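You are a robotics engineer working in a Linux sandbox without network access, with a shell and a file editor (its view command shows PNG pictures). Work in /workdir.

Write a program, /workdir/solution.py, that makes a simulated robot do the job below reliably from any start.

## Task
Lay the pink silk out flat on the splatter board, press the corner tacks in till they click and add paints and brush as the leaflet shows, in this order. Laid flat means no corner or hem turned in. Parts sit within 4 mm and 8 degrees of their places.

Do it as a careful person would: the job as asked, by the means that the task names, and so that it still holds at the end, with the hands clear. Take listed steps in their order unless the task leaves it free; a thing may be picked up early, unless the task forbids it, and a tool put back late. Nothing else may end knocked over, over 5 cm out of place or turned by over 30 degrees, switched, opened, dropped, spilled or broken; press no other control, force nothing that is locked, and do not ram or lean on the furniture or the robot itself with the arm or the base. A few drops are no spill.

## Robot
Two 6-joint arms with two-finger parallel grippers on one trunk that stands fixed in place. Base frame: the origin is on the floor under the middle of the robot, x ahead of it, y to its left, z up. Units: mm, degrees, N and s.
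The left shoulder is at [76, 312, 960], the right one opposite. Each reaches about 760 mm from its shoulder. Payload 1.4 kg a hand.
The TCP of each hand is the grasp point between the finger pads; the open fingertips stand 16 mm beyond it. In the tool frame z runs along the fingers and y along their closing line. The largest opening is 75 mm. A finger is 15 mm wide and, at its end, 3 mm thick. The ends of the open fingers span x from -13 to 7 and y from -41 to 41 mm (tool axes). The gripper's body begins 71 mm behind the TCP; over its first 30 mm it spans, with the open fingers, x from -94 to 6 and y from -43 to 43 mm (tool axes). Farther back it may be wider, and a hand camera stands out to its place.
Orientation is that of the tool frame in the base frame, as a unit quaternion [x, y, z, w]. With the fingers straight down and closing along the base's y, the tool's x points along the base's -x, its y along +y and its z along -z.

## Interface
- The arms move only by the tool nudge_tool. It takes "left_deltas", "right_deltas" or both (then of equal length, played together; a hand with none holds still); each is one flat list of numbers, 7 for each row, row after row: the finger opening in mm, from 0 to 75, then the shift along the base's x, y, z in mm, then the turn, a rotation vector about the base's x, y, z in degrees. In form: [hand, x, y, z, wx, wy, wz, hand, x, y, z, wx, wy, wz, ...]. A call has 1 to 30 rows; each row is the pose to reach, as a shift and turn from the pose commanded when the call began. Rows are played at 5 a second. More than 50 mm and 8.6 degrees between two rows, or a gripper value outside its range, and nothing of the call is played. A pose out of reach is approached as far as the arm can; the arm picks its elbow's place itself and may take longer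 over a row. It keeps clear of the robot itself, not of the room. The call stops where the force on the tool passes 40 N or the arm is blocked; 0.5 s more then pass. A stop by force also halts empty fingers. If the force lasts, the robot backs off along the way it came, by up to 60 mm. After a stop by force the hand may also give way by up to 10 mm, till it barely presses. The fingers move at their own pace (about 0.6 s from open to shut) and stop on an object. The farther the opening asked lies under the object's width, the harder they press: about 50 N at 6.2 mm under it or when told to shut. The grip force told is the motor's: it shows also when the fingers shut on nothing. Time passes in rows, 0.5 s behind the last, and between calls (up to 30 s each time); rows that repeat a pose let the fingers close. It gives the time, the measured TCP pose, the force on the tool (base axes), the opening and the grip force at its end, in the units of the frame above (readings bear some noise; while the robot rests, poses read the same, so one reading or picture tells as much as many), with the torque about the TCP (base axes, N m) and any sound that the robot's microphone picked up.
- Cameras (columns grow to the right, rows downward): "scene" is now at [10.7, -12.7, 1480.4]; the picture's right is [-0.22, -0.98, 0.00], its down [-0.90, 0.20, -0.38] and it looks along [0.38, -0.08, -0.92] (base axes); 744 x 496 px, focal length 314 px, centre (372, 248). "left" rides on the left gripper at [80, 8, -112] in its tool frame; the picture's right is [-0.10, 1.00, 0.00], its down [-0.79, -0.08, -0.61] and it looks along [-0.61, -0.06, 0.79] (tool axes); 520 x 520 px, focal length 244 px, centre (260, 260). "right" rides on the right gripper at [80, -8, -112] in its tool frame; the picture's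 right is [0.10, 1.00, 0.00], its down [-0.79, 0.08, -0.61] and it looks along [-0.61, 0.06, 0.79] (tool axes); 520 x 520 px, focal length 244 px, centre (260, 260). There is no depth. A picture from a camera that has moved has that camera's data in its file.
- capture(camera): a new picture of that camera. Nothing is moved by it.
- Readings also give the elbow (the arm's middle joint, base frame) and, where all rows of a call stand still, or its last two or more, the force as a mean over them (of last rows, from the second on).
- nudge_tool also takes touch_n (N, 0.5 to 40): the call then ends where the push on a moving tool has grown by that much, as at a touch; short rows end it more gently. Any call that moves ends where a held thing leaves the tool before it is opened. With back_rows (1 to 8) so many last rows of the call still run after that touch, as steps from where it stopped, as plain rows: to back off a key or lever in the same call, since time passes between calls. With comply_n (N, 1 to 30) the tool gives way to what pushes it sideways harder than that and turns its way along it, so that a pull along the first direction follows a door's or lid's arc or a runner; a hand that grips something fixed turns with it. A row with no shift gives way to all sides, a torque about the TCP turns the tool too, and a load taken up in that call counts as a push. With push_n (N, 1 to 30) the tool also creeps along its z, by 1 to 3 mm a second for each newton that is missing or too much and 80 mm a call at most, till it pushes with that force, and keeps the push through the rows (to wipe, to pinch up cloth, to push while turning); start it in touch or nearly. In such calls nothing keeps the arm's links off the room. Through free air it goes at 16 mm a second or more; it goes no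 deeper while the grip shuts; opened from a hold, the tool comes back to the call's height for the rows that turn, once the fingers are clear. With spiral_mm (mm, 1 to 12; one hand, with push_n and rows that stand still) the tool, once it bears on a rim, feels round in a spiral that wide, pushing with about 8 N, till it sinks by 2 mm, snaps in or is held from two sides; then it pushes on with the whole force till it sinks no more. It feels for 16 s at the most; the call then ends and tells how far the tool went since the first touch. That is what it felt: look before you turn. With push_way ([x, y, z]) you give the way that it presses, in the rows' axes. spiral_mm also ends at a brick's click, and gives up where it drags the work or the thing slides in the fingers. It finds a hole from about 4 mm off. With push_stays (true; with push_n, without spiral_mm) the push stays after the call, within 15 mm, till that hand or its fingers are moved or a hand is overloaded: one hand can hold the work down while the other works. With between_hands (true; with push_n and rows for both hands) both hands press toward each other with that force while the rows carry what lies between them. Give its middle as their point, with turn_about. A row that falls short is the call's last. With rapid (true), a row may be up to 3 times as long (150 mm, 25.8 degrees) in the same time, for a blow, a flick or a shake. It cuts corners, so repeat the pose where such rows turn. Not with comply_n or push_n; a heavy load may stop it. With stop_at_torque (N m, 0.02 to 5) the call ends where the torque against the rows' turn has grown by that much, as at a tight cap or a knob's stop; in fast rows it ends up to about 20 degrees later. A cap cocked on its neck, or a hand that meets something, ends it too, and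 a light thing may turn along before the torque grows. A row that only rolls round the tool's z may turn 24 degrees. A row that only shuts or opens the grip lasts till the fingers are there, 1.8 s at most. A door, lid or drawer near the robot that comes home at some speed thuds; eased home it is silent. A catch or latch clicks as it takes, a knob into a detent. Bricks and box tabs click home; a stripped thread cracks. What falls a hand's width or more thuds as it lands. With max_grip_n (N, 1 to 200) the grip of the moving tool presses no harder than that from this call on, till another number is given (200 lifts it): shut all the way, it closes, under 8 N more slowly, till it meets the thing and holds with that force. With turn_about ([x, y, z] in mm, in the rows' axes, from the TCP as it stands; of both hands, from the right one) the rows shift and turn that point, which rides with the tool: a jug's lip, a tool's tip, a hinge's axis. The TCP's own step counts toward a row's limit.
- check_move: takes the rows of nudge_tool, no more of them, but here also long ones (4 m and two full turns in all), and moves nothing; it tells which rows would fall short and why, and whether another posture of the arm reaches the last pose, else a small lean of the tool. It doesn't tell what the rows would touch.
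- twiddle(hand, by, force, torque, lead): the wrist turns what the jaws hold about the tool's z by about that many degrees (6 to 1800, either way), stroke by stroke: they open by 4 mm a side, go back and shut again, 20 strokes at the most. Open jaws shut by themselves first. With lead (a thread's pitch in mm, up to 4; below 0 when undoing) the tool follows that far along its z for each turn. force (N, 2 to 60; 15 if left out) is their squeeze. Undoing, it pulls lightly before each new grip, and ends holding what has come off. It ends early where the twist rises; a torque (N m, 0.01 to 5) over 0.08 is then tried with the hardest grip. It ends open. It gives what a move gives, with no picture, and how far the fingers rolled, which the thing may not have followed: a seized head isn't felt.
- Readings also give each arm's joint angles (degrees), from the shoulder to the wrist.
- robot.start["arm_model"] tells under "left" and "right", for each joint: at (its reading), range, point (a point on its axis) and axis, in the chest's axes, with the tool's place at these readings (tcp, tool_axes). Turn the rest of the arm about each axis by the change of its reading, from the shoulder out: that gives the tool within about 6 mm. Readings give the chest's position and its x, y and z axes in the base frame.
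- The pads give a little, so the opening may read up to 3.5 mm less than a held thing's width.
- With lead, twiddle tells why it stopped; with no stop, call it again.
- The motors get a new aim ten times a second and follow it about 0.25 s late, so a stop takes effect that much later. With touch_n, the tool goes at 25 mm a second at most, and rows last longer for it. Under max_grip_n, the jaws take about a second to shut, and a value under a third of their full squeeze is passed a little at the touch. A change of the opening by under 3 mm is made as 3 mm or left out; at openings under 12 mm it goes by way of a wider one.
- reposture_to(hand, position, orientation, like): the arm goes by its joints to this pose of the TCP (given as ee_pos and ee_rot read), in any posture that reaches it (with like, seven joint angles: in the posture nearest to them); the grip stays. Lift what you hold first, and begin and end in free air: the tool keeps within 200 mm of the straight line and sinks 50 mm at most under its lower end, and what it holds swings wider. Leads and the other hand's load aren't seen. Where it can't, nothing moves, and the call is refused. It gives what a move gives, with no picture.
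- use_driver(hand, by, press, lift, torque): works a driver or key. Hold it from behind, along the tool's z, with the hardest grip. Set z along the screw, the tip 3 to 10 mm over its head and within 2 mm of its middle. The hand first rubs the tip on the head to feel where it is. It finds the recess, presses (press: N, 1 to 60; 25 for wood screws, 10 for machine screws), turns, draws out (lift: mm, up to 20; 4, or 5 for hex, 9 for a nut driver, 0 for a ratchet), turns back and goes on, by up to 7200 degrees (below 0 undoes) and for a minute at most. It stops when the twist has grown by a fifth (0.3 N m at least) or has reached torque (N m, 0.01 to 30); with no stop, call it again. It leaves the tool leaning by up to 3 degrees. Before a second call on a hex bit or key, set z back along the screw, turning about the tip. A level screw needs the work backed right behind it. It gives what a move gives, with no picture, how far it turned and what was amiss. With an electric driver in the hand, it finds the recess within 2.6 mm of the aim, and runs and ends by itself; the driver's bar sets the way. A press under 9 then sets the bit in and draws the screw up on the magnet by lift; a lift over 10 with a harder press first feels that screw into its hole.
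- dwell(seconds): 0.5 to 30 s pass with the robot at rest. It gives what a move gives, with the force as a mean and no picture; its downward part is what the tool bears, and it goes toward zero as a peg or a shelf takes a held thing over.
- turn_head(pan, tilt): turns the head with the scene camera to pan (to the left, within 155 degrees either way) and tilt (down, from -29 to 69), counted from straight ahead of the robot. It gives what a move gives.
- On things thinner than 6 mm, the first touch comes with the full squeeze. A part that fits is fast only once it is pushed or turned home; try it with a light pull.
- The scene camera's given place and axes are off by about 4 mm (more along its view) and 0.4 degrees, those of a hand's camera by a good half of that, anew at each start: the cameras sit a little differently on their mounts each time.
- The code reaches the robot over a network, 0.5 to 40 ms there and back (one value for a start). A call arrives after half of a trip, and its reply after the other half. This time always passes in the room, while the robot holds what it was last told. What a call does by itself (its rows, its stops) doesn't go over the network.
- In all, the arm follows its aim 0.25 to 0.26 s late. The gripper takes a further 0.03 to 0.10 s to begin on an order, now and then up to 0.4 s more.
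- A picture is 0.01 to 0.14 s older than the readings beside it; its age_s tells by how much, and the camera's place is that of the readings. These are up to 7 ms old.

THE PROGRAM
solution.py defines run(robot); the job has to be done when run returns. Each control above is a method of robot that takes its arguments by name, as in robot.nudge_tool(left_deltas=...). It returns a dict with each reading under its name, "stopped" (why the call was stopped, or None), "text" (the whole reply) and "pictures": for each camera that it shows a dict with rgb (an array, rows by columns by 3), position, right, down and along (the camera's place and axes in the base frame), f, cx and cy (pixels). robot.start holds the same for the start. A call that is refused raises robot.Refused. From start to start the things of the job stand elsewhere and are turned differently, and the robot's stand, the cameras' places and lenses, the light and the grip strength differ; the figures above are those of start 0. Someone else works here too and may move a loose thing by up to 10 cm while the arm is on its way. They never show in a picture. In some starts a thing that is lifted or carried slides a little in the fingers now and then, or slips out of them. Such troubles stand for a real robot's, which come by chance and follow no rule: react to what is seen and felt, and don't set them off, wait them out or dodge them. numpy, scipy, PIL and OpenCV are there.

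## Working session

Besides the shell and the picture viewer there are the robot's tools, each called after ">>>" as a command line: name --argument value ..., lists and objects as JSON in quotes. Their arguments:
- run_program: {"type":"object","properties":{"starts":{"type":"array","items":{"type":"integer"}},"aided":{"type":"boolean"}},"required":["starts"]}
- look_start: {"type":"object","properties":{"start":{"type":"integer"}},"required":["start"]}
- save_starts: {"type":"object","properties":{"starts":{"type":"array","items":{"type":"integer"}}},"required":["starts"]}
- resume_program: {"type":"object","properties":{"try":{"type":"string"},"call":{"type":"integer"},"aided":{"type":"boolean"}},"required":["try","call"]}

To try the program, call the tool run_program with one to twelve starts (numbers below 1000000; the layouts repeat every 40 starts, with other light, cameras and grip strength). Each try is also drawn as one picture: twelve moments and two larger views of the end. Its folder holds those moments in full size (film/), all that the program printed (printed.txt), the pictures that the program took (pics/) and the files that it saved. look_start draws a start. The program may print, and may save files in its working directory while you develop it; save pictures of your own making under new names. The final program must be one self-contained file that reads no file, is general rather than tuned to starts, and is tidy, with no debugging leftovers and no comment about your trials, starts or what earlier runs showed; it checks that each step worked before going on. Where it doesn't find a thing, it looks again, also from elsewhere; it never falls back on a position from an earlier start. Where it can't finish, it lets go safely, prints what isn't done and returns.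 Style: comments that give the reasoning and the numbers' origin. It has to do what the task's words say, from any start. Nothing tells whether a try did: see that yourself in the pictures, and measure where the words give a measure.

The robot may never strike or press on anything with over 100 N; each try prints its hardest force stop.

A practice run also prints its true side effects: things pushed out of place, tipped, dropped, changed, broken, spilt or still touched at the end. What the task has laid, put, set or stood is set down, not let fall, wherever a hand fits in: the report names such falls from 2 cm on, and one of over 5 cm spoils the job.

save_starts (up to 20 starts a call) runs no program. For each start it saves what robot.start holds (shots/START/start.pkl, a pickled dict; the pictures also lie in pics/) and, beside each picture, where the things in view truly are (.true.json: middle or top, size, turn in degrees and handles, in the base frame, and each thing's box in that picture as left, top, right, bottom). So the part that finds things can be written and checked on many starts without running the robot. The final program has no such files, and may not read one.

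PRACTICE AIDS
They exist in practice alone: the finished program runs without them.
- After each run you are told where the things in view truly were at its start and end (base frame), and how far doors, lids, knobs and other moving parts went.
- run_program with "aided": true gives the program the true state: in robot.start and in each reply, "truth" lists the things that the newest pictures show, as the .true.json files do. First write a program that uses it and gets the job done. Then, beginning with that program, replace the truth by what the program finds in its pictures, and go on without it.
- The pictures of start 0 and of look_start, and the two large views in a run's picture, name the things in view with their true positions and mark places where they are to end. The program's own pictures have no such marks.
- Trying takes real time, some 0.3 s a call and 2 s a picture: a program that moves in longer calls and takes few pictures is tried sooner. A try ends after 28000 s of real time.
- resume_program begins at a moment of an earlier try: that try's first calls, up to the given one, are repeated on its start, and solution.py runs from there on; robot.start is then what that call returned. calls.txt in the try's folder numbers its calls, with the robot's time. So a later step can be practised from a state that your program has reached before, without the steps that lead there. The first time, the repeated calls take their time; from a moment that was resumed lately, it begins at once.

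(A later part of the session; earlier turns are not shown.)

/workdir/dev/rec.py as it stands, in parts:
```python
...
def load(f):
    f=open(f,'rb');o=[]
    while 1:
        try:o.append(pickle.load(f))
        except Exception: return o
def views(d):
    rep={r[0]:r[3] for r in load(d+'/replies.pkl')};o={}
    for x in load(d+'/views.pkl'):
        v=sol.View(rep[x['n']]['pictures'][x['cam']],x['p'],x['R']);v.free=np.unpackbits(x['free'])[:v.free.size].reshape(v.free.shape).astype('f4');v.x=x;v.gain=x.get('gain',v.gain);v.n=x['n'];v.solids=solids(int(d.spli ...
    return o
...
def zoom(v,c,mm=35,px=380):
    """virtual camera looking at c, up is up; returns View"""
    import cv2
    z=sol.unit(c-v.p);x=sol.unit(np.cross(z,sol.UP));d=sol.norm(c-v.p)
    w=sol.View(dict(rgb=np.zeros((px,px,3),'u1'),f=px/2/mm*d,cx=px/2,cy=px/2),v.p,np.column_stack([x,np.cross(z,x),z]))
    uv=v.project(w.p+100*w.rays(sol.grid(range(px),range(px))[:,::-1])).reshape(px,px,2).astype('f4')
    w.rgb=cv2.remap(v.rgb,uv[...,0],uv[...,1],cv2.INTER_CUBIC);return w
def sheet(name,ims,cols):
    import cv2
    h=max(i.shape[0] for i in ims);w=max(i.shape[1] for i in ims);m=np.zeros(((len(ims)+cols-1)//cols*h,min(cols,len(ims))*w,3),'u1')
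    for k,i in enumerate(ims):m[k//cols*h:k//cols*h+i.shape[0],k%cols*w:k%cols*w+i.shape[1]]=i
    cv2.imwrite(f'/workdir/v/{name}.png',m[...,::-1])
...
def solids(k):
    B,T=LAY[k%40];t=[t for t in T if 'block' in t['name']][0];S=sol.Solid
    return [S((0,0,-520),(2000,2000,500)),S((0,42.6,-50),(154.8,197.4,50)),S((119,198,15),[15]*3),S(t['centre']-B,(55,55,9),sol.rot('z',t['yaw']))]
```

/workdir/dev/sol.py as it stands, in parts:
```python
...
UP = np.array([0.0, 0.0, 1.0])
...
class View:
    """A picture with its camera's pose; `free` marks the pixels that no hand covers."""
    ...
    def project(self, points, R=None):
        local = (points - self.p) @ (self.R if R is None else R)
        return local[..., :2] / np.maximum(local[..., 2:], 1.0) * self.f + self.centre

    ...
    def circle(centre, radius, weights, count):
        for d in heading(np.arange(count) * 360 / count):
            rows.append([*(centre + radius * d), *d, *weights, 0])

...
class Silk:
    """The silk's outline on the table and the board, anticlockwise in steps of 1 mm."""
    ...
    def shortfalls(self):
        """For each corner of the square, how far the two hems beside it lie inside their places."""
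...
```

>>> run_program --starts '[115,252,253,55,176,58,60,61,64,66]' --aided true

```text
start 115: the program ran to its end; ended at 1425 s after 1000 calls; force stops 0; side effects: none; picture: runs/034_start115/film.png
truly, at the start (base frame, mm): pink silk middle [313.0, -341.0, 757.0], its own corners [[339.0, -279.0, 740.0], [352.0, -409.0, 740.0], [243.0, -441.0, 740.0], [247.0, -228.0, 742.0]], 43% lying open; splatter board top [350.0, -40.0, 760.0], turned -90.0 degrees; red paint pot middle [375.0, 296.0, 760.0], turned 99.0 degrees; blue paint pot middle [524.0, 359.0, 760.0], turned -112.0 degrees; black paint pot middle [180.0, 433.0, 760.0], turned 143.0 degrees; yellow paint pot middle [461.0, 272.0, 760.0], turned -41.0 degrees; white splatter brush middle [432.0, 416.0, 754.0], turned -95.0 degrees; silk tack middle [332.0, 221.0, 759.0], turned -142.0 degrees; silk tack middle [335.0, 365.0, 759.0], turned 1.0 degrees; silk tack middle [184.0, 204.0, 758.0], turned -93.0 degrees; silk tack middle [258.0, 429.0, 759.0], turned -44.0 degrees; tack block middle [240.0, 305.0, 749.0], turned -90.0 degrees; brush rest middle [426.0, 417.0, 747.0], turned -95.0 degrees
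truly, at the end (base frame, mm): pink silk middle [350.0, -40.0, 760.0], its own corners [[474.0, 83.0, 760.0], [474.0, -165.0, 760.0], [225.0, -163.0, 760.0], [226.0, 85.0, 762.0]], 100% lying open; splatter board top [350.0, -40.0, 760.0], turned -90.0 degrees; red paint pot middle [404.0, 158.0, 769.0], turned 114.0 degrees; blue paint pot middle [347.0, 158.0, 769.0], turned -62.0 degrees; black paint pot middle [289.0, 158.0, 769.0], turned 113.0 degrees; yellow paint pot middle [232.0, 158.0, 769.0], turned -41.0 degrees; white splatter brush middle [468.0, 157.0, 841.0], turned -132.0 degrees; silk tack middle [481.0, -135.0, 768.0], turned 173.0 degrees; silk tack middle [481.0, 55.0, 768.0], turned -33.0 degrees; silk tack middle [219.0, 55.0, 768.0], turned -168.0 degrees; silk tack middle [219.0, -135.0, 768.0], turned -104.0 degrees; tack block middle [240.0, 305.0, 749.0], turned -90.0 degrees; brush rest middle [426.0, 416.0, 747.0], turned -95.0 degrees

start 252: the program ran to its end; ended at 1034 s after 755 calls; force stops 0; side effects: none; picture: runs/034_start252/film.png
truly, at the start (base frame, mm): pink silk middle [463.0, -441.0, 757.0], its own corners [[489.0, -379.0, 740.0], [502.0, -509.0, 740.0], [393.0, -541.0, 740.0], [397.0, -328.0, 742.0]], 43% lying open; splatter board top [500.0, -140.0, 760.0], turned -90.0 degrees; red paint pot middle [622.0, 306.0, 760.0], turned 94.0 degrees; blue paint pot middle [316.0, 121.0, 760.0], turned -34.0 degrees; black paint pot middle [433.0, 364.0, 760.0], turned 91.0 degrees; yellow paint pot middle [567.0, 237.0, 760.0], turned 38.0 degrees; white splatter brush middle [494.0, 309.0, 754.0], turned -82.0 degrees; silk tack middle [337.0, 248.0, 759.0], turned -42.0 degrees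; silk tack middle [370.0, 325.0, 759.0], turned 2.0 degrees; silk tack middle [480.0, 145.0, 757.0], turned 155.0 degrees; silk tack middle [618.0, 158.0, 759.0], turned 106.0 degrees; tack block middle [443.0, 208.0, 749.0], turned -83.0 degrees; brush rest middle [488.0, 308.0, 747.0], turned -82.0 degrees
truly, at the end (base frame, mm): pink silk middle [499.0, -140.0, 761.0], its own corners [[622.0, -16.0, 760.0], [623.0, -263.0, 760.0], [376.0, -264.0, 760.0], [375.0, -16.0, 762.0]], 100% lying open; splatter board top [500.0, -140.0, 760.0], turned -90.0 degrees; red paint pot middle [555.0, 59.0, 769.0], turned 89.0 degrees; blue paint pot middle [497.0, 58.0, 769.0], turned -4.0 degrees; black paint pot middle [438.0, 58.0, 769.0], turned 147.0 degrees; yellow paint pot middle [381.0, 58.0, 769.0], turned 63.0 degrees; white splatter brush middle [618.0, 57.0, 841.0], turned -150.0 degrees; silk tack middle [369.0, -45.0, 768.0], turned -93.0 degrees; silk tack middle [631.0, -45.0, 768.0], turned 16.0 degrees; silk tack middle [631.0, -235.0, 768.0], turned 153.0 degrees; silk tack middle [369.0, -235.0, 768.0], turned 56.0 degrees; brush rest middle [488.0, 308.0, 747.0], turned -82.0 degrees; tack block middle [443.0, 208.0, 749.0], turned -83.0 degrees

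start 253: the program ran to its end; ended at 799 s after 598 calls; force stops 0; side effects: none; picture: runs/034_start253/film.png
truly, at the start (base frame, mm): pink silk middle [413.0, -391.0, 757.0], its own corners [[439.0, -329.0, 740.0], [452.0, -458.0, 740.0], [343.0, -490.0, 740.0], [347.0, -278.0, 742.0]], 43% lying open; splatter board top [450.0, -90.0, 760.0], turned -90.0 degrees; red paint pot middle [629.0, 390.0, 760.0], turned 115.0 degrees; blue paint pot middle [337.0, 375.0, 760.0], turned -74.0 degrees; black paint pot middle [623.0, 319.0, 760.0], turned -168.0 degrees; yellow paint pot middle [607.0, 252.0, 760.0], turned -87.0 degrees; white splatter brush middle [474.0, 410.0, 754.0], turned -97.0 degrees; silk tack middle [537.0, 179.0, 759.0], turned 47.0 degrees; silk tack middle [273.0, 196.0, 756.0], turned 134.0 degrees; silk tack middle [346.0, 164.0, 757.0], turned 48.0 degrees; silk tack middle [410.0, 305.0, 756.0], turned -136.0 degrees; tack block middle [340.0, 255.0, 749.0], turned -90.0 degrees; brush rest middle [469.0, 411.0, 747.0], turned -97.0 degrees
truly, at the end (base frame, mm): pink silk middle [451.0, -90.0, 760.0], its own corners [[573.0, 35.0, 760.0], [575.0, -213.0, 760.0], [327.0, -214.0, 760.0], [327.0, 34.0, 761.0]], 100% lying open; splatter board top [450.0, -90.0, 760.0], turned -90.0 degrees; red paint pot middle [504.0, 109.0, 769.0], turned 59.0 degrees; blue paint pot middle [447.0, 108.0, 769.0], turned -120.0 degrees; black paint pot middle [389.0, 108.0, 769.0], turned 156.0 degrees; yellow paint pot middle [330.0, 108.0, 769.0], turned -77.0 degrees; white splatter brush middle [568.0, 108.0, 841.0], turned -130.0 degrees; silk tack middle [581.0, -185.0, 768.0], turned 18.0 degrees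; silk tack middle [319.0, 5.0, 768.0], turned 50.0 degrees; silk tack middle [581.0, 5.0, 768.0], turned -64.0 degrees; silk tack middle [319.0, -185.0, 768.0], turned 143.0 degrees; tack block middle [340.0, 255.0, 749.0], turned -90.0 degrees; brush rest middle [469.0, 409.0, 747.0], turned -97.0 degrees

start 55: the program ran to its end; ended at 799 s after 597 calls; force stops 0; side effects: none; picture: runs/034_start55/film.png
truly, at the start (base frame, mm): pink silk middle [363.0, -341.0, 757.0], its own corners [[389.0, -279.0, 740.0], [402.0, -409.0, 740.0], [293.0, -441.0, 740.0], [297.0, -228.0, 742.0]], 43% lying open; splatter board top [400.0, -40.0, 760.0], turned -90.0 degrees; red paint pot middle [594.0, 222.0, 760.0], turned -30.0 degrees; blue paint pot middle [424.0, 232.0, 760.0], turned -173.0 degrees; black paint pot middle [235.0, 433.0, 760.0], turned -77.0 degrees; yellow paint pot middle [590.0, 454.0, 760.0], turned -126.0 degrees; white splatter brush middle [454.0, 428.0, 754.0], turned -105.0 degrees; silk tack middle [383.0, 301.0, 756.0], turned -59.0 degrees; silk tack middle [548.0, 307.0, 759.0], turned 13.0 degrees; silk tack middle [332.0, 423.0, 759.0], turned -76.0 degrees; silk tack middle [490.0, 220.0, 756.0], turned -77.0 degrees; tack block middle [312.0, 318.0, 749.0], turned -87.0 degrees; brush rest middle [449.0, 430.0, 747.0], turned -105.0 degrees
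truly, at the end (base frame, mm): pink silk middle [399.0, -40.0, 760.0], its own corners [[524.0, 83.0, 760.0], [521.0, -165.0, 760.0], [276.0, -163.0, 760.0], [276.0, 85.0, 761.0]], 100% lying open; splatter board top [400.0, -40.0, 760.0], turned -90.0 degrees; red paint pot middle [454.0, 158.0, 769.0], turned -41.0 degrees; blue paint pot middle [396.0, 158.0, 769.0], turned -108.0 degrees; black paint pot middle [339.0, 158.0, 769.0], turned -58.0 degrees; yellow paint pot middle [281.0, 158.0, 769.0], turned 90.0 degrees; white splatter brush middle [518.0, 158.0, 841.0], turned -137.0 degrees; silk tack middle [269.0, 55.0, 768.0], turned -154.0 degrees; silk tack middle [531.0, -135.0, 768.0], turned -2.0 degrees; silk tack middle [269.0, -135.0, 768.0], turned 179.0 degrees; silk tack middle [531.0, 55.0, 768.0], turned -119.0 degrees; tack block middle [312.0, 318.0, 749.0], turned -87.0 degrees; brush rest middle [449.0, 432.0, 747.0], turned -104.0 degrees

start 176: the program ran to its end; ended at 1010 s after 758 calls; force stops 0; side effects: none; picture: runs/034_start176/film.png
truly, at the start (base frame, mm): pink silk middle [363.0, -391.0, 757.0], its own corners [[389.0, -329.0, 740.0], [402.0, -459.0, 740.0], [293.0, -491.0, 740.0], [297.0, -278.0, 742.0]], 43% lying open; splatter board top [400.0, -90.0, 760.0], turned -90.0 degrees; red paint pot middle [450.0, 301.0, 760.0], turned -160.0 degrees; blue paint pot middle [387.0, 173.0, 760.0], turned 93.0 degrees; black paint pot middle [552.0, 200.0, 760.0], turned -17.0 degrees; yellow paint pot middle [268.0, 367.0, 760.0], turned 175.0 degrees; white splatter brush middle [444.0, 387.0, 754.0], turned -101.0 degrees; silk tack middle [249.0, 177.0, 759.0], turned -35.0 degrees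; silk tack middle [447.0, 164.0, 757.0], turned -136.0 degrees; silk tack middle [207.0, 307.0, 759.0], turned -89.0 degrees; silk tack middle [540.0, 309.0, 759.0], turned -66.0 degrees; tack block middle [290.0, 255.0, 749.0], turned -90.0 degrees; brush rest middle [438.0, 389.0, 747.0], turned -101.0 degrees
truly, at the end (base frame, mm): pink silk middle [400.0, -90.0, 760.0], its own corners [[524.0, 33.0, 760.0], [524.0, -214.0, 760.0], [277.0, -214.0, 760.0], [276.0, 35.0, 761.0]], 100% lying open; splatter board top [400.0, -90.0, 760.0], turned -90.0 degrees; red paint pot middle [455.0, 108.0, 769.0], turned 175.0 degrees; blue paint pot middle [397.0, 108.0, 769.0], turned 133.0 degrees; black paint pot middle [339.0, 108.0, 769.0], turned -2.0 degrees; yellow paint pot middle [280.0, 108.0, 769.0], turned 110.0 degrees; white splatter brush middle [518.0, 107.0, 841.0], turned -136.0 degrees; silk tack middle [531.0, 5.0, 768.0], turned -86.0 degrees; silk tack middle [269.0, -185.0, 768.0], turned 135.0 degrees; silk tack middle [269.0, 5.0, 768.0], turned -130.0 degrees; silk tack middle [531.0, -185.0, 768.0], turned -100.0 degrees; tack block middle [290.0, 255.0, 749.0], turned -90.0 degrees; brush rest middle [438.0, 388.0, 747.0], turned -101.0 degrees

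start 58: the program ran to its end; ended at 924 s after 682 calls; force stops 0; side effects: none; picture: runs/034_start58/film.png
truly, at the start (base frame, mm): pink silk middle [413.0, -391.0, 757.0], its own corners [[439.0, -329.0, 740.0], [452.0, -458.0, 740.0], [343.0, -490.0, 740.0], [347.0, -278.0, 742.0]], 43% lying open; splatter board top [450.0, -90.0, 760.0], turned -90.0 degrees; red paint pot middle [298.0, 361.0, 760.0], turned -125.0 degrees; blue paint pot middle [592.0, 202.0, 760.0], turned 125.0 degrees; black paint pot middle [668.0, 290.0, 760.0], turned -48.0 degrees; yellow paint pot middle [613.0, 403.0, 760.0], turned -38.0 degrees; white splatter brush middle [424.0, 356.0, 754.0], turned -93.0 degrees; silk tack middle [446.0, 163.0, 757.0], turned 49.0 degrees; silk tack middle [368.0, 426.0, 759.0], turned -171.0 degrees; silk tack middle [282.0, 186.0, 756.0], turned 97.0 degrees; silk tack middle [355.0, 188.0, 757.0], turned 75.0 degrees; tack block middle [340.0, 255.0, 749.0], turned -90.0 degrees; brush rest middle [418.0, 357.0, 747.0], turned -93.0 degrees
truly, at the end (base frame, mm): pink silk middle [451.0, -90.0, 760.0], its own corners [[575.0, 34.0, 760.0], [575.0, -214.0, 760.0], [327.0, -213.0, 760.0], [327.0, 35.0, 760.0]], 100% lying open; splatter board top [450.0, -90.0, 760.0], turned -90.0 degrees; red paint pot middle [505.0, 108.0, 769.0], turned -165.0 degrees; blue paint pot middle [446.0, 108.0, 769.0], turned 136.0 degrees; black paint pot middle [388.0, 109.0, 769.0], turned -48.0 degrees; yellow paint pot middle [330.0, 108.0, 769.0], turned -117.0 degrees; white splatter brush middle [569.0, 108.0, 841.0], turned -124.0 degrees; silk tack middle [581.0, 5.0, 768.0], turned -28.0 degrees;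 silk tack middle [319.0, -185.0, 768.0], turned 99.0 degrees; silk tack middle [581.0, -185.0, 768.0], turned 36.0 degrees; silk tack middle [319.0, 5.0, 768.0], turned 58.0 degrees; brush rest middle [418.0, 356.0, 747.0], turned -93.0 degrees; tack block middle [340.0, 255.0, 749.0], turned -90.0 degrees

start 60: the program ran to its end; ended at 1406 s after 941 calls; force stops 0; side effects: none; picture: runs/034_start60/film.png
truly, at the start (base frame, mm): pink silk middle [463.0, -341.0, 757.0], its own corners [[489.0, -279.0, 740.0], [502.0, -409.0, 740.0], [393.0, -441.0, 740.0], [397.0, -228.0, 742.0]], 43% lying open; splatter board top [500.0, -40.0, 760.0], turned -90.0 degrees; red paint pot middle [698.0, 334.0, 760.0], turned 122.0 degrees; blue paint pot middle [321.0, 208.0, 760.0], turned 152.0 degrees; black paint pot middle [364.0, 406.0, 760.0], turned -75.0 degrees; yellow paint pot middle [587.0, 226.0, 760.0], turned -67.0 degrees; white splatter brush middle [606.0, 438.0, 754.0], turned -93.0 degrees; silk tack middle [542.0, 306.0, 759.0], turned 174.0 degrees; silk tack middle [466.0, 456.0, 759.0], turned -72.0 degrees; silk tack middle [421.0, 213.0, 757.0], turned -75.0 degrees; silk tack middle [494.0, 227.0, 756.0], turned 55.0 degrees; tack block middle [390.0, 305.0, 749.0], turned -90.0 degrees; brush rest middle [600.0, 439.0, 747.0], turned -93.0 degrees
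truly, at the end (base frame, mm): pink silk middle [496.0, -37.0, 761.0], its own corners [[620.0, 89.0, 760.0], [621.0, -159.0, 761.0], [373.0, -162.0, 760.0], [371.0, 86.0, 761.0]], 99% lying open; splatter board top [500.0, -40.0, 760.0], turned -90.0 degrees; red paint pot middle [698.0, 334.0, 760.0], turned 122.0 degrees; blue paint pot middle [321.0, 208.0, 760.0], turned 152.0 degrees; black paint pot middle [364.0, 406.0, 760.0], turned -75.0 degrees; yellow paint pot middle [587.0, 226.0, 760.0], turned -67.0 degrees; white splatter brush middle [606.0, 438.0, 754.0], turned -93.0 degrees; silk tack middle [542.0, 306.0, 759.0], turned 174.0 degrees; silk tack middle [466.0, 456.0, 759.0], turned -72.0 degrees; silk tack middle [421.0, 213.0, 757.0], turned -75.0 degrees; silk tack middle [494.0, 227.0, 756.0], turned 55.0 degrees; tack block middle [390.0, 305.0, 749.0], turned -90.0 degrees

start 61: the program ran to its end; ended at 1444 s after 1233 calls; force stops 0; side effects: none; picture: runs/034_start61/film.png
truly, at the start (base frame, mm): pink silk middle [413.0, -391.0, 757.0], its own corners [[439.0, -329.0, 740.0], [452.0, -458.0, 740.0], [343.0, -490.0, 740.0], [347.0, -278.0, 742.0]], 43% lying open; splatter board top [450.0, -90.0, 760.0], turned -90.0 degrees; red paint pot middle [583.0, 418.0, 760.0], turned -154.0 degrees; blue paint pot middle [531.0, 310.0, 760.0], turned 72.0 degrees; black paint pot middle [639.0, 230.0, 760.0], turned 75.0 degrees; yellow paint pot middle [540.0, 203.0, 760.0], turned -36.0 degrees; white splatter brush middle [426.0, 367.0, 754.0], turned -92.0 degrees; silk tack middle [487.0, 428.0, 759.0], turned 33.0 degrees; silk tack middle [259.0, 208.0, 759.0], turned -156.0 degrees; silk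 tack middle [287.0, 362.0, 759.0], turned -44.0 degrees; silk tack middle [339.0, 228.0, 764.0], turned 70.0 degrees; brush rest middle [420.0, 368.0, 747.0], turned -92.0 degrees; tack block middle [355.0, 260.0, 749.0], turned -91.0 degrees
truly, at the end (base frame, mm): pink silk middle [431.0, -124.0, 761.0], its own corners [[572.0, -30.0, 760.0], [523.0, -267.0, 747.0], [311.0, -195.0, 760.0], [336.0, 25.0, 760.0]], 95% lying open; splatter board top [450.0, -90.0, 760.0], turned -90.0 degrees; red paint pot middle [583.0, 418.0, 760.0], turned -154.0 degrees; blue paint pot middle [531.0, 310.0, 760.0], turned 72.0 degrees; black paint pot middle [639.0, 230.0, 760.0], turned 75.0 degrees; yellow paint pot middle [540.0, 203.0, 760.0], turned -36.0 degrees; white splatter brush middle [426.0, 367.0, 754.0], turned -92.0 degrees; silk tack middle [319.0, -185.0, 768.0], turned -72.0 degrees; silk tack middle [581.0, -185.0, 768.0], turned -179.0 degrees; silk tack middle [581.0, 5.0, 768.0], turned -155.0 degrees; silk tack middle [314.0, 39.0, 795.0], turned 40.0 degrees; brush rest middle [420.0, 368.0, 747.0], turned -92.0 degrees

start 64: the program ran to its end; ended at 788 s after 588 calls; force stops 0; side effects: none; picture: runs/034_start64/film.png
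truly, at the start (base frame, mm): pink silk middle [413.0, -391.0, 757.0], its own corners [[439.0, -329.0, 740.0], [452.0, -458.0, 740.0], [343.0, -490.0, 740.0], [347.0, -278.0, 742.0]], 43% lying open; splatter board top [450.0, -90.0, 760.0], turned -90.0 degrees; red paint pot middle [490.0, 308.0, 760.0], turned -86.0 degrees; blue paint pot middle [512.0, 169.0, 760.0], turned -143.0 degrees; black paint pot middle [564.0, 418.0, 760.0], turned -119.0 degrees; yellow paint pot middle [626.0, 198.0, 760.0], turned -176.0 degrees; white splatter brush middle [437.0, 383.0, 754.0], turned -92.0 degrees; silk tack middle [309.0, 367.0, 759.0], turned -38.0 degrees; silk tack middle [438.0, 174.0, 759.0], turned 96.0 degrees; silk tack middle [321.0, 173.0, 759.0], turned -16.0 degrees; silk tack middle [266.0, 294.0, 756.0], turned 10.0 degrees; brush rest middle [431.0, 384.0, 747.0], turned -92.0 degrees; tack block middle [340.0, 255.0, 749.0], turned -90.0 degrees
truly, at the end (base frame, mm): pink silk middle [451.0, -90.0, 760.0], its own corners [[575.0, 34.0, 760.0], [575.0, -214.0, 760.0], [326.0, -214.0, 760.0], [329.0, 33.0, 761.0]], 100% lying open; splatter board top [450.0, -90.0, 760.0], turned -90.0 degrees; red paint pot middle [505.0, 109.0, 769.0], turned -91.0 degrees; blue paint pot middle [447.0, 108.0, 769.0], turned -58.0 degrees; black paint pot middle [388.0, 108.0, 769.0], turned -144.0 degrees; yellow paint pot middle [330.0, 108.0, 769.0], turned 174.0 degrees; white splatter brush middle [568.0, 108.0, 841.0], turned -121.0 degrees; silk tack middle [319.0, -185.0, 768.0], turned -163.0 degrees; silk tack middle [581.0, -185.0, 768.0], turned 51.0 degrees; silk tack middle [581.0, 5.0, 768.0], turned -76.0 degrees; silk tack middle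 [319.0, 5.0, 768.0], turned 53.0 degrees; brush rest middle [431.0, 383.0, 747.0], turned -93.0 degrees; tack block middle [340.0, 255.0, 749.0], turned -90.0 degrees

start 66: the program ran to its end; ended at 1143 s after 829 calls; force stops 0; side effects: none; picture: runs/034_start66/film.png
truly, at the start (base frame, mm): pink silk middle [313.0, -341.0, 757.0], its own corners [[339.0, -279.0, 740.0], [352.0, -408.0, 740.0], [243.0, -440.0, 740.0], [247.0, -228.0, 742.0]], 43% lying open; splatter board top [350.0, -40.0, 760.0], turned -90.0 degrees; red paint pot middle [189.0, 439.0, 760.0], turned 29.0 degrees; blue paint pot middle [319.0, 478.0, 760.0], turned -10.0 degrees; black paint pot middle [431.0, 237.0, 760.0], turned -10.0 degrees; yellow paint pot middle [396.0, 334.0, 760.0], turned -78.0 degrees; white splatter brush middle [355.0, 411.0, 754.0], turned -105.0 degrees; silk tack middle [364.0, 269.0, 759.0], turned 125.0 degrees; silk tack middle [549.0, 394.0, 759.0], turned 90.0 degrees; silk tack middle [207.0, 269.0, 764.0], turned 91.0 degrees; silk tack middle [502.0, 275.0, 759.0], turned 114.0 degrees; brush rest middle [350.0, 414.0, 747.0], turned -105.0 degrees; tack block middle [234.0, 298.0, 749.0], turned -89.0 degrees; splatter board leaflet middle [676.0, 86.0, 873.0], turned -101.0 degrees
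truly, at the end (base frame, mm): pink silk middle [349.0, -40.0, 760.0], its own corners [[473.0, 84.0, 760.0], [473.0, -164.0, 760.0], [226.0, -164.0, 760.0], [227.0, 84.0, 762.0]], 100% lying open; splatter board top [350.0, -40.0, 760.0], turned -90.0 degrees; red paint pot middle [404.0, 158.0, 769.0], turned -131.0 degrees; blue paint pot middle [347.0, 158.0, 769.0], turned -89.0 degrees; black paint pot middle [289.0, 159.0, 769.0], turned -69.0 degrees; yellow paint pot middle [231.0, 159.0, 769.0], turned -158.0 degrees; white splatter brush middle [469.0, 158.0, 841.0], turned -121.0 degrees; silk tack middle [219.0, -135.0, 768.0], turned 148.0 degrees; silk tack middle [481.0, 55.0, 768.0], turned 52.0 degrees; silk tack middle [219.0, 55.0, 768.0], turned 67.0 degrees; silk tack middle [481.0, -135.0, 768.0], turned 38.0 degrees; brush rest middle [349.0, 412.0, 747.0], turned -105.0 degrees; tack block middle [235.0, 298.0, 749.0], turned -88.0 degrees
```

```bash
cd /workdir && cut -c1-230 runs/034_start60/out.txt | sed -n '1,50p'; tail -5 runs/034_start60/out.txt | cut -c1-230
```

```text
[32 60s] silk lack [152. 114.] T[[-11 -239 -20] [2 -369 -20] [-107 -401 -20] [-103 -188 -18]] 0.43 top35
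[39 71s] pinch [ -87.6 -216.3  -20. ] 57.16 1.5
[53 95s] silk lack [ 2. -4.] T[[147 58 0] [79 -178 -8] [-157 -108 0] [-89 124 1]] 1.0 top6
[64 112s] slid left [117.5  43.3] [-23.4  61.6]
[69 121s] silk lack [-4. -0.] T[[119 127 0] [117 -121 0] [-131 -118 0] [-126 128 1]] 1.0 top5
[77 133s] slid right [ 93.6 -97.5] [ 5.8 -3.6]
[82 141s] silk lack [-1.  1.] T[[122 124 0] [122 -124 0] [-126 -122 0] [-124 124 1]] 1.0 top4
[89 152s] slid left [ 99.2 101. ] [2.3 0.7]
[94 161s] silk lack [-4. -0.] T[[128 123 0] [122 -124 0] [-125 -119 0] [-119 128 1]] 1.0 top4
[104 172s] slid right [-101.4  -99.6] [-0.3 -2.1]
[109 180s] silk lack [-3. -0.] T[[126 123 0] [122 -125 0] [-126 -121 0] [-121 126 1]] 1.0 top4
[117 192s] slid left [102.5 100.5] [-3.4  2.4]
[122 201s] silk lack [-1.  2.] T[[121 128 0] [125 -119 0] [-124 -122 0] [-124 125 1]] 1.0 top5
[132 214s] slid right [ 99.2 -96.8] [-0.5 -3.5]
[137 223s] silk lack [-2.  1.] T[[124 126 0] [124 -122 0] [-124 -122 0] [-123 125 1]] 1.0 top4
[148 238s] slid right [ 99.9 -99. ] [ 14.8 -15.9]
[153 246s] silk lack [-4. -1.] T[[137 111 0] [139 -137 0] [-110 -138 0] [-110 109 1]] 1.0 top4
[164 261s] slid left [-88.7  85.2] [-12.8  15.8]
[169 268s] silk lack [-6. -3.] T[[121 123 0] [118 -125 0] [-131 -121 0] [-127 127 2]] 1.0 top3
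[179 282s] slid right [  93.1 -101.9] [ 7.  -0.2]
[184 290s] silk lack [-6. -2.] T[[122 125 0] [125 -124 0] [-123 -126 0] [-126 122 2]] 1.0 top3
[191 300s] slid left [ 98.5 101.6] [ 2.6 -0.6]
[196 309s] silk lack [-2. -2.] T[[129 122 0] [125 -126 0] [-123 -122 0] [-120 126 2]] 1.0 top3
[205 322s] slid left [105.1  99.1] [-7.3  3.6]
[210 331s] silk lack [-2. -3.] T[[126 123 0] [126 -124 0] [-123 -122 0] [-121 125 2]] 1.0 top3
[217 341s] slid right [-100.7 -100.5] [-15.9 -14.6]
[222 348s] silk lack [-6. -4.] T[[112 107 0] [109 -141 0] [-139 -137 2] [-136 111 2]] 1.0 top4
[229 360s] slid left [88.1 85. ] [10.  18.2]
[234 369s] silk lack [-3. -2.] T[[125 127 0] [129 -121 0] [-120 -125 2] [-123 124 2]] 1.0 top4
[245 382s] slid right [ -98.1 -102.1] [-3.1  1. ]
[250 389s] silk lack [-3. -1.] T[[125 125 0] [126 -123 0] [-122 -124 1] [-123 124 2]] 1.0 top3
[258 402s] slid left [-100.6   99.3] [-14.9  14.3]
[263 410s] silk lack [-4. -3.] T[[112 138 0] [114 -110 0] [-135 -111 1] [-136 137 3]] 1.0 top3
[271 422s] slid right [ 88.7 -88.3] [ 13.  -14.5]
[276 431s] silk lack [-2. -3.] T[[131 120 0] [126 -128 0] [-122 -123 1] [-117 126 3]] 1.0 top3
[287 446s] slid left [106.6  97.8] [-9.3  5. ]
[292 454s] silk lack [-4. -2.] T[[126 126 0] [129 -121 0] [-119 -123 1] [-121 125 2]] 1.0 top4
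[304 469s] slid left [-98.4 102.7] [-3.  -1.2]
[309 477s] silk lack [-3. -1.] T[[124 128 0] [128 -120 0] [-119 -124 1] [-124 124 2]] 1.0 top4
[317 489s] slid right [104.5 -96.9] [-3.6 -4.2]
[322 497s] silk lack [-4. -1.] T[[125 126 0] [127 -122 0] [-120 -124 1] [-123 124 2]] 1.0 top3
[331 510s] slid left [-100.2  100.7] [-14.9  12.7]
[336 518s] silk lack [-4. -3.] T[[111 139 0] [115 -108 0] [-133 -113 1] [-138 136 3]] 1.0 top4
[345 532s] slid right [ 90.2 -86.8] [ 11.4 -16.3]
[350 540s] silk lack [-4. -2.] T[[124 125 0] [128 -123 0] [-119 -127 1] [-125 122 3]] 1.0 top3
[359 552s] slid left [-101.1   98. ] [-1.6  3.5]
[364 560s] silk lack [-3. -3.] T[[124 126 0] [121 -121 0] [-127 -118 1] [-125 131 2]] 1.0 top4
[376 575s] slid right [ 96.9 -98. ] [ 3.5 -4.9]
[381 583s] silk lack [-2. -3.] T[[127 121 0] [126 -126 0] [-122 -124 1] [-121 124 2]] 1.0 top3
[394 598s] slid left [-100.1   99.9] [-3.4 -1.6]
[912 1362s] silk lack [-7. -2.] T[[109 142 0] [111 -106 1] [-138 -110 0] [-140 139 3]] 1.0 top3
[922 1377s] slid right [ 86.4 -83.6] [ 14.9 -20.1]
[927 1385s] silk lack [-6. -3.] T[[127 121 0] [125 -126 1] [-123 -127 0] [-122 122 3]] 1.0 top3
[937 1398s] slid left [-100.    97.9] [-3.3  3.1]
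Stopped, as the silk does not lie flat in the square. Not done: silk, tacks, paints, brush.
```

```bash
cd /workdir && grep -v 'found\|seated' runs/034_start61/out.txt | cut -c1-200 | awk '/plan/&&!p{p=NR} {a[NR]=$0} END{for(i=p-4;i<=NR&&i<p+75;i++)print a[i]}'; tail -4 runs/034_start61/out.txt | cut -c1-200; grep -c . runs/034_start61/out.txt; grep -i trouble runs/034_*/out.txt | cut -c9-120 | grep -v start61
```

```text
[176 283s] silk lack [ 0.3 -2.9] short [ 1.7 -0.1 -0.3  0.7 -1.2 -0.7 -0.5  0.4] miss 2.0 T[[124 124 0] [124 -124 0] [-124 -123 0] [-123 124 1]] 1.0 top3
[176 283s] snap 
[189 304s] silk lack [ 0.1 -2.3] short [ 1.7 -0.1 -0.3  0.7 -1.3 -0.6 -0.5  0.3] miss 2.0 T[[124 124 0] [124 -124 0] [-124 -123 0] [-123 124 1]] 1.0 top3
[193 330s] examined 2 <tack [-190.8  297.4   -1.1] tilt 1@-53 q0.93 err [ 0.2 -0.6 -0.1] t0> [-0.2 -0.1 -0.2]
[193 330s] plan 3.43 right 30.0 [131. -95.   9.] [0. 0. 1.]
[198 342s] before pick <tack [-190.1  298.    -0.6] tilt 1@-84 q0.89 err [0.9 0.  0.4] t0> [0.8 0.8 0.5]
[200 343s] before pick <tack [-189.4  298.1    0.3] tilt 1@-93 q0.89 err [1.6 0.1 1.3] t0> [0.7 0.2 0.8]
[205 348s] gripped 15.6 [ 0.8 -0.7 -0.3] <tack [-189.4  298.1    0.3] tilt 1@-93 q0.86 err [0.6 1.1 0.3] t3>
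[213 361s] held <tack [132.  -97.2  57.9] tilt 3@-68 q0.85 err [ 1.  -0.2 -1.1] t3> 15.6 2
[216 362s] held <tack [131.1 -93.8  38.7] tilt 1@-121 q0.85 err [ 0.1  0.2 -0.3] t0> 15.6 2
[225 371s] down [-0.1  0.   0.2] [0.4 0.1 0.9] <tack [130.9 -94.9   9.2] tilt 0@-145 q0.00 err [-0.1  0.1  0.2] t0>
  [228] None heard: snap
[228 374s] pressed 15 [-3.6 -1.6 16.1] True <tack [129.2 -95.4   4.5] tilt 0@-11 q0.00 err [-1.8 -0.4 -3.5] t1>
[239 397s] examined 2 <tack [ 38.3 517.4  -1.3] tilt 1@135 q1.00 err [ 1.3 -0.6 -0.3] t0> [ 0.7  0.2 -0.6]
[239 397s] plan 2.67 left 25.0 [-131.  -95.    9.] [0. 0. 1.]
[242 401s] before pick <tack [ 38.6 517.7  -1.3] tilt 1@-166 q0.99 err [ 1.6 -0.3 -0.3] t0> [0.4 0.6 0. ]
[247 404s] before pick <tack [ 39.8 517.9  -0.8] tilt 1@171 q0.94 err [ 2.8 -0.1  0.2] t0> [1.3 0.  0.5]
[253 409s] gripped 15.3 [-1.8 -0.6 -0.9] <tack [ 39.8 517.9  -0.8] tilt 1@171 q0.98 err [ 2.8 -0.1 -0.8] t1>
[261 421s] held <tack [-132.3  -97.3   64. ] tilt 1@68 q0.88 err [-0.3  0.7  0. ] t1> 15.3 2
[264 422s] held <tack [-132.6  -94.5   33.2] tilt 0@85 q0.85 err [ 0.4 -0.5  1.2] t1> 15.3 2
[273 430s] down [-0.2  0.8  0.2] [-0.3 -0.3  3.6] <tack [-131.2  -94.1    9.2] tilt 0@-75 q0.00 err [-0.2  0.9  0.2] t1>
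  [276] None heard: snap
[276 434s] pressed 15 [-0.7  0.7 14.6] True <tack [-132.6  -93.1    4.4] tilt 1@-51 q0.00 err [-1.6  1.9 -3.6] t0>
[287 454s] examined 2 <tack [-162.   451.5   -0.9] tilt 1@26 q0.87 err [ 1.  -0.5  0.1] t0> [0.1 0.3 0.6]
[287 454s] plan 4.29 left 35.0 [131.  95.   9.] [0. 0. 1.]
[290 458s] before pick <tack [-160.5  452.    -1.1] tilt 1@-136 q1.00 err [ 2.5 -0.  -0.1] t0> [ 2.   0.8 -0.2]
[295 462s] before pick <tack [-160.   452.1   -1. ] tilt 2@-118 q0.87 err [ 3.   0.1 -0. ] t0> [0.6 0.4 0.1]
[298 464s] gripped 15.3 [ 0.1  0.1 -0.3] <tack [-160.   452.1   -1. ] tilt 2@-118 q0.90 err [ 3.   0.1 -1. ] t0>
[306 477s] held <tack [131.8  92.4  58.9] tilt 1@-45 q0.79 err [-0.2 -0.6 -0.1] t1> 15.3 2
[309 478s] held <tack [130.5  94.   33.1] tilt 1@63 q0.80 err [ 0.5 -0.  -0.9] t1> 15.3 2
[319 488s] stir 0.0 4.78 <tack [131.1  94.4  13.8] tilt 0@125 q0.00 err [ 0.1 -0.6 -1.2] t1>
[321 492s] down [-0.5  0.6 -1.2] [-2.3  1.2  2.1] <tack [130.6  95.4   7.8] tilt 0@118 q0.00 err [ 0.6  0.4 -2.2] t3>
  [324] None heard: snap
[324 496s] pressed 15 [-1.8  1.  13.5] True <tack [129.   95.6   1.9] tilt 0@83 q0.00 err [-2.   0.6 -6.1] t2>
[335 512s] examined 2 <tack [-111.2  317.3    4.7] tilt 0@98 q0.88 err [-0.2 -0.7  0.7] t0> [-0.5  0.2  0.6]
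[335 512s] plan 3.67 left 10.0 [-131.   95.    9.] [0. 0. 1.]
[338 517s] before pick <tack [-110.9  317.1    4.6] tilt 0@133 q0.99 err [ 0.1 -0.9  0.6] t0> [ 0.4 -0.1 -0.1]
[343 520s] before pick <tack [-110.9  317.1    4.4] tilt 1@158 q1.00 err [ 0.1 -0.9  0.4] t0> [ 0.3 -0.1 -0.2]
[347 524s] gripped 15.6 [ 1.1 -0.4 -0.5] <tack [-110.9  317.1    4.4] tilt 1@158 q0.87 err [ 0.1 -0.9 -0.6] t0>
[355 534s] held <tack [-133.3  100.    62.3] tilt 0@-56 q0.30 err [ 4.7 -5.  -2.7] t32> 15.6 2
[358 535s] held <tack [-134.5  102.    34.4] tilt 13@-67 q0.88 err [ 0.5 -1.   0.4] t12> 15.6 2
[369 546s] stir 5.25 9.69 <tack [-128.7   92.9   23.9] tilt 1@132 q0.00 err [ 2.3 -4.1 -3.1] t6>
  [371] stopped in row 4 (left hand): the held thing left the tool; the commanded pose is now the measured one stopped in row 4 (left hand): the held thing left the tool; the commanded pose is now the
[372 553s] down [-1.8 -2.3  2.6] [-1.6 -0.1  6.6] <tack [-132.9   92.5   11.6] tilt 1@64 q0.00 err [  5.1 -21.5 -15.4] t3>
[372 553s] TROUBLE the tack is not properly in the fingers
[404 610s] seat checked tack 2 False
[406 624s] silk lack [ 1. 30.] T[[124 124 0] [124 -124 0] [-124 -123 0] [-122 117 0]] 1.0 top10
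[407 624s] silk lack [ 1. 31.] T[[124 124 0] [124 -124 0] [-124 -123 0] [-122 117 0]] 1.0 top10
[415 637s] slid right [-50.8  50.8] [-29.9  29.8]
[420 645s] silk lack [24. 53.] T[[97 154 0] [100 -95 0] [-129 -99 0] [-130 126 0]] 0.91 top17
[428 668s] trouble out of the right arm's reach
[435 678s] silk lack [11. 20.] T[[117 123 0] [124 -121 1] [-119 -122 0] [-130 125 0]] 0.98 top6
[444 698s] slid right [ 99.  -96.1] [ 25.7 -24.2]
[449 705s] silk lack [ 4. 12.] T[[157 68 0] [150 -150 0] [-97 -149 0] [-90 94 0]] 0.94 top10
[457 720s] slid right [-28.7  40.9] [-57.5  61.5]
[462 728s] silk lack [18. 48.] T[[98 150 0] [103 -92 0] [-140 -90 0] [-127 127 0]] 0.92 top17
[469 746s] trouble out of the right arm's reach
[476 756s] silk lack [10. 21.] T[[119 129 0] [129 -114 1] [-114 -117 0] [-127 127 0]] 0.99 top5
[476 756s] trouble no hand reaches that part of the silk
[477 756s] silk lack [10. 21.] T[[119 129 0] [129 -114 1] [-114 -117 0] [-127 127 0]] 0.99 top5
[477 756s] trouble no hand reaches that part of the silk
[478 756s] silk lack [10. 21.] T[[119 129 0] [129 -114 1] [-114 -117 0] [-127 127 0]] 0.99 top5
[488 780s] slid right [ 97.6 -85.5] [ 22.5 -29.6]
[493 788s] silk lack [14. 25.] T[[119 129 0] [133 -109 1] [-109 -118 0] [-127 127 0]] 0.98 top6
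[501 802s] slid left [-68.9  71.5] [-31.5  22.9]
[506 811s] silk lack [28. 42.] T[[86 156 0] [104 -86 1] [-129 -98 0] [-133 135 0]] 0.93 top18
[516 835s] trouble out of the right arm's reach
[523 845s] silk lack [20. 20.] T[[112 134 0] [125 -109 1] [-117 -112 0] [-133 134 0]] 0.98 top6
[533 860s] slid left [ 88.4 108.9] [32.9 23.4]
[538 869s] silk lack [ 5. 39.] T[[137 153 0] [139 -90 0] [-101 -92 0] [-110 141 0]] 0.96 top15
[548 901s] slid right [109.  -56.2] [ 15.5 -64.3]
[553 909s] silk lack [19. 30.] T[[126 145 0] [143 -93 1] [-98 -100 0] [-110 141 0]] 0.95 top12
[560 922s] slid right [104.3 -62.9] [  4.2 -50. ]
[565 930s] silk lack [41. 24.] T[[128 104 0] [129 -125 1] [-113 -111 0] [-96 130 0]] 0.95 top15
[573 942s] slid right [-74.3 -92.9] [-50.7 -26.1]
[578 948s] silk lack [33. 14.] T[[122 60 0] [73 -177 -13] [-139 -105 0] [-114 115 0]] 0.95 top12
[578 948s] trouble no hand reaches that part of the silk
[579 948s] silk lack [33. 14.] T[[122 60 0] [73 -177 -13] [-139 -105 0] [-114 115 0]] 0.95 top12
[579 948s] trouble no hand reaches that part of the silk
[1233 1432s] silk lack [33. 14.] T[[122 60 0] [73 -177 -13] [-139 -105 0] [-114 115 0]] 0.95 top12
[1233 1432s] trouble no hand reaches that part of the silk
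[1233 1432s] TROUBLE the silk does not lie flat in the square
Stopped, as the silk does not lie flat in the square. Not done: tack, red pot, blue pot, black pot, yellow pot, brush.
1150
_start115/out.txt:[419 634s] TROUBLE the tack is no longer where it was
_start115/out.txt:[772 1102s] TROUBLE no loose black pot is to be seen
_start115/out.txt:[805 1162s] TROUBLE no loose black pot is to be seen
_start252/out.txt:[134 225s] TROUBLE the tack is no longer where it was
_start252/out.txt:[557 782s] TROUBLE the black pot is not properly in the fingers
_start66/out.txt:[445 663s] TROUBLE the tack is no longer where it was
```

```bash
cd /workdir && cat dev/src/35_silk_sight.py; awk '/^\[372/,/^\[407/' runs/034_start61/out.txt | cut -c1-170
```

```text
# --------------------------------------------------------- seeing the silk

SILK_SIZE = 248.0
# The ways from the middle to the square's corners; numbers k and 3 - k lie opposite.
QUARTERS = grid((-1, 1), (-1, 1), [0])
SILK_AREA = Chart((-210, 260), (-560, 300), 1.0)


def cross(a, b):
    return a[..., 0] * b[..., 1] - a[..., 1] * b[..., 0]


class Corner:
    """A tip of the silk's outline, and the direction of the hem that follows it anticlockwise.

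    The flaw is under 1 where it is sharp and square between straight hems, as only a corner that lies flat is.
    """

    def __init__(self, place, hem, flaw):
        self.place, self.hem, self.flaw = place, hem, flaw


class Silk:
    """The silk's outline on the table and the board, anticlockwise in steps of 1 mm."""

    def __init__(self, views):
        likeness, seen = SILK_AREA.layers(views, "silk", 1)
        # The brighter a picture, the more of it is burnt out, and the less say it has.
        say = seen * np.exp([-10 * max(view.gain.max(), 1) for view in views])[:, None, None]
        pink = (likeness * say).sum(0) > 0.5 * say.sum(0)
        # The closing bridges the white sheen along folds, the opening drops coloured fringes of other things.
        patches = blobs(shrink(grow(shrink(pink, 3), 7), 4), 3000)
        if not patches:
            raise Trouble("the silk is not to be seen")
        # Where a tack hides a hem, that is taken to run straight on.
        hull = cv2.fillConvexPoly(np.zeros(pink.shape, np.uint8), cv2.convexHull(np.int32(pixels_of(patches[0]))), 1)
        tacks = grow(shrink(np.prod(SILK_AREA.layers(views, "teal", 1), 0).max(0) > 0.5, 3), 13)
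        whole = blobs(patches[0] | tacks & (hull > 0), 3000)[0]
        (contour,), _ = cv2.findContours(np.uint8(whole), cv2.RETR_EXTERNAL, cv2.CHAIN_APPROX_NONE)
        self.mask = cv2.fillPoly(np.zeros(pink.shape, np.uint8), [contour], 1) > 0
        self.centre = SILK_AREA.place(pixels_of(self.mask).mean(0))
        points = SILK_AREA.place(contour[:, 0]) * (1, 1, 0)
        points = np.mean([np.roll(points, k, 0) for k in range(-2, 3)], 0)
        run = np.r_[0, np.cumsum(norm(np.diff(points, axis=0)))]
        self.outline = np.column_stack([np.interp(np.arange(run[-1]), run, column) for column in points.T])
        self.tips = self.outline[(self.outline @ QUARTERS.T).argmax(0)]
        # What each diagonal lacks is taken up in folds and tucks. Blur rounds 3.5 mm off each tip.
        self.lacks = SILK_SIZE * np.sqrt(2) - 7 - norm(self.tips - self.tips[::-1])

    def corners(self):
        """The tips of the outline, the flattest first. A pinch needs 50 mm of each hem."""
        index, legs = np.arange(len(self.outline)), []
        for way in (1, -1):
            points = self.outline[(index[:, None] + way * np.arange(8, 50)) % len(index)]
            middle = points.mean(1)
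            direction = unit(points[:, 21:].mean(1) - middle)
            legs.append((middle, direction, abs(cross(points - middle[:, None], direction[:, None])).max(1)))
        (a, ahead, bent_a), (b, behind, bent_b) = legs
        tips = a + ahead * (cross(b - a, behind) / (cross(ahead, behind) + 1e-9))[:, None]
        angle = atan2(cross(ahead, behind), (ahead * behind).sum(1)) % 360
        flaw = ((angle - 90) / 15) ** 2 + (np.maximum(bent_a, bent_b) / 4) ** 2 + (norm(tips - self.outline) / 9) ** 2
        tips[:, 2], corners = ground(tips), []
        while flaw.min() < 12:
            k = flaw.argmin()
            corners.append(Corner(tips[k], unit(ahead[k] + np.cross(behind[k], UP)), flaw[k]))
            flaw[(k + np.arange(-40, 41)) % len(index)] = np.inf
        return corners

    @property
    def shortfalls(self):
        """For each corner of the square, how far the two hems beside it lie inside their places."""
        short = SILK_SIZE / 2 - 2 - (self.tips * QUARTERS)[:, :2]
        if abs(short).max() < 12:
            # That near, a stretch of each hem tells it better than the tip.
            for i, k in np.ndindex(4, 2):
                points = self.outline * QUARTERS[i]
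                hem = points[(abs(points[:, 1 - k] - 85) < 20) & (points[:, k] > 0), k]
                short[i, k] = SILK_SIZE / 2 - np.mean(np.percentile(hem, (30, 50, 70)))
        # Blur moves all hems in or out alike, by up to 2 mm.
        return short - np.clip(short.mean(), -2, 2)

    @property
    def miss(self):
        """How far its outline is, at worst, from the edge of the square that it should fill."""
        side = grid([SILK_SIZE / 2], np.linspace(-0.48, 0.48, 24) * SILK_SIZE, [0])
        square = side @ inverse(rot("z", np.arange(0, 360, 90)))
        return norm(square[:, :, None] - self.outline).min(-1).max()


[372 553s] down [-1.8 -2.3  2.6] [-1.6 -0.1  6.6] <tack [-132.9   92.5   11.6] tilt 1@64 q0.00 err [  5.1 -21.5 -15.4] t3>
[372 553s] TROUBLE the tack is not properly in the fingers
[399 597s] seated <tack [130.7 -94.9   7.7] tilt 1@-149 q1.00 err [-0.3  0.1 -0.3] t0>
[399 597s] seated <tack [-131.3  -95.2    7.5] tilt 1@-157 q0.74 err [-0.3 -0.2 -0.5] t0>
[399 597s] seated <tack [130.9  94.9   7.6] tilt 1@-113 q0.97 err [-0.1 -0.1 -0.4] t0>
[404 610s] seated <tack [-129.9   97.6    9.5] tilt 2@35 q0.01 err [  8.1 -19.4 -18.5] t2>
[404 610s] seated <tack [-129.9   97.6    9.5] tilt 2@35 q0.01 err [  8.1 -19.4 -18.5] t2>
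[404 610s] seat checked tack 2 False
[404 610s] found <tack [-137.6  116.8   28.3] tilt 2@-25 q0.87 err [ 0.4 -0.2  0.3] t2>
[404 610s] found <brush [-22.  455.5  -5.1] tilt 90@-2 q0.92 err [ 2.  -1.5  0.9] t90>
[404 610s] found <yellow pot [ 89.7 292.3   0.2] tilt 0@-102 q0.90 err [-0.3 -0.7  0.2] t0>
[404 610s] found <black pot [188.7 318.8   0.5] tilt 1@120 q0.86 err [-0.3 -1.2  0.5] t0>
[404 610s] found <blue pot [ 80.9 398.8  -0.2] tilt 1@-74 q0.92 err [-0.1 -1.2 -0.2] t0>
[404 610s] found <red pot [132.5 506.6  -0.1] tilt 0@-49 q0.87 err [-0.5 -1.4 -0.1] t0>
[406 624s] silk lack [ 1. 30.] T[[124 124 0] [124 -124 0] [-124 -123 0] [-122 117 0]] 1.0 top10
[407 624s] silk lack [ 1. 31.] T[[124 124 0] [124 -124 0] [-124 -123 0] [-122 117 0]] 1.0 top10
```

```bash
cd /workdir/dev && cat > t_x.py <<'E'
import rec,sol,cv2,pickle
from sol import *
def some(d,ns):
    rep={}
    f=open(d+'/replies.pkl','rb')
    while 1:
        try:r=pickle.load(f)
        except Exception:break
        if r[0] in ns:rep[r[0]]=r[3]
        if r[0]>max(ns):break
    o={}
    for x in rec.load(d+'/views.pkl'):
        if x['n'] in rep:
            v=sol.View(rep[x['n']]['pictures'][x['cam']],x['p'],x['R']);v.free=np.unpackbits(x['free'])[:v.free.size].reshape(v.free.shape).astype('f4');v.x=x;v.gain=x.get('gain',v.gain);v.n=x['n'];v.solids=rec.solids(int(d.split('start')[-1].split('_')[0]));o[x['n']]=v
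    return o
if __name__=='__main__':
  ims=[]
  for d,ns in (('034_start60',[82,137]),('034_start61',[406])):
    for n,v in some('../runs/'+d,ns).items():
        s=Silk([v]);print(n,v.gain,s.miss,s.lacks,s.shortfalls.ravel())
        w=rec.zoom(v,0*UP,190,600);ims.append(w.rgb.copy())
        for u in w.project(s.outline):cv2.circle(w.rgb,tuple(np.round(u).astype(int)),0,(0,0,255),-1)
        ims.append(w.rgb)
  rec.sheet('a',ims[::2]+ims[1::2],3)
E
python3 t_x.py
```

```text
82 [1.  1.  1.1] 29.00005704181226 [-1.3  1.2  1.2 -1.3] [-3.6  1.1 -3.9  1.3  1.7  0.5  2.3  0.7]
137 [1.  1.  1.1] 29.002480350178672 [-2.   0.8  0.8 -2. ] [ 0.2  0.8  0.1 -1.5 -0.1  1.1  0.3 -0.9]
406 [1.  0.9 1. ] 46.50072362652227 [ 1.4 30.2 30.2  1.4] [-1.6 -0.7  1.8 39.9 -1.  -2.6 -0.5 -1.3]
```

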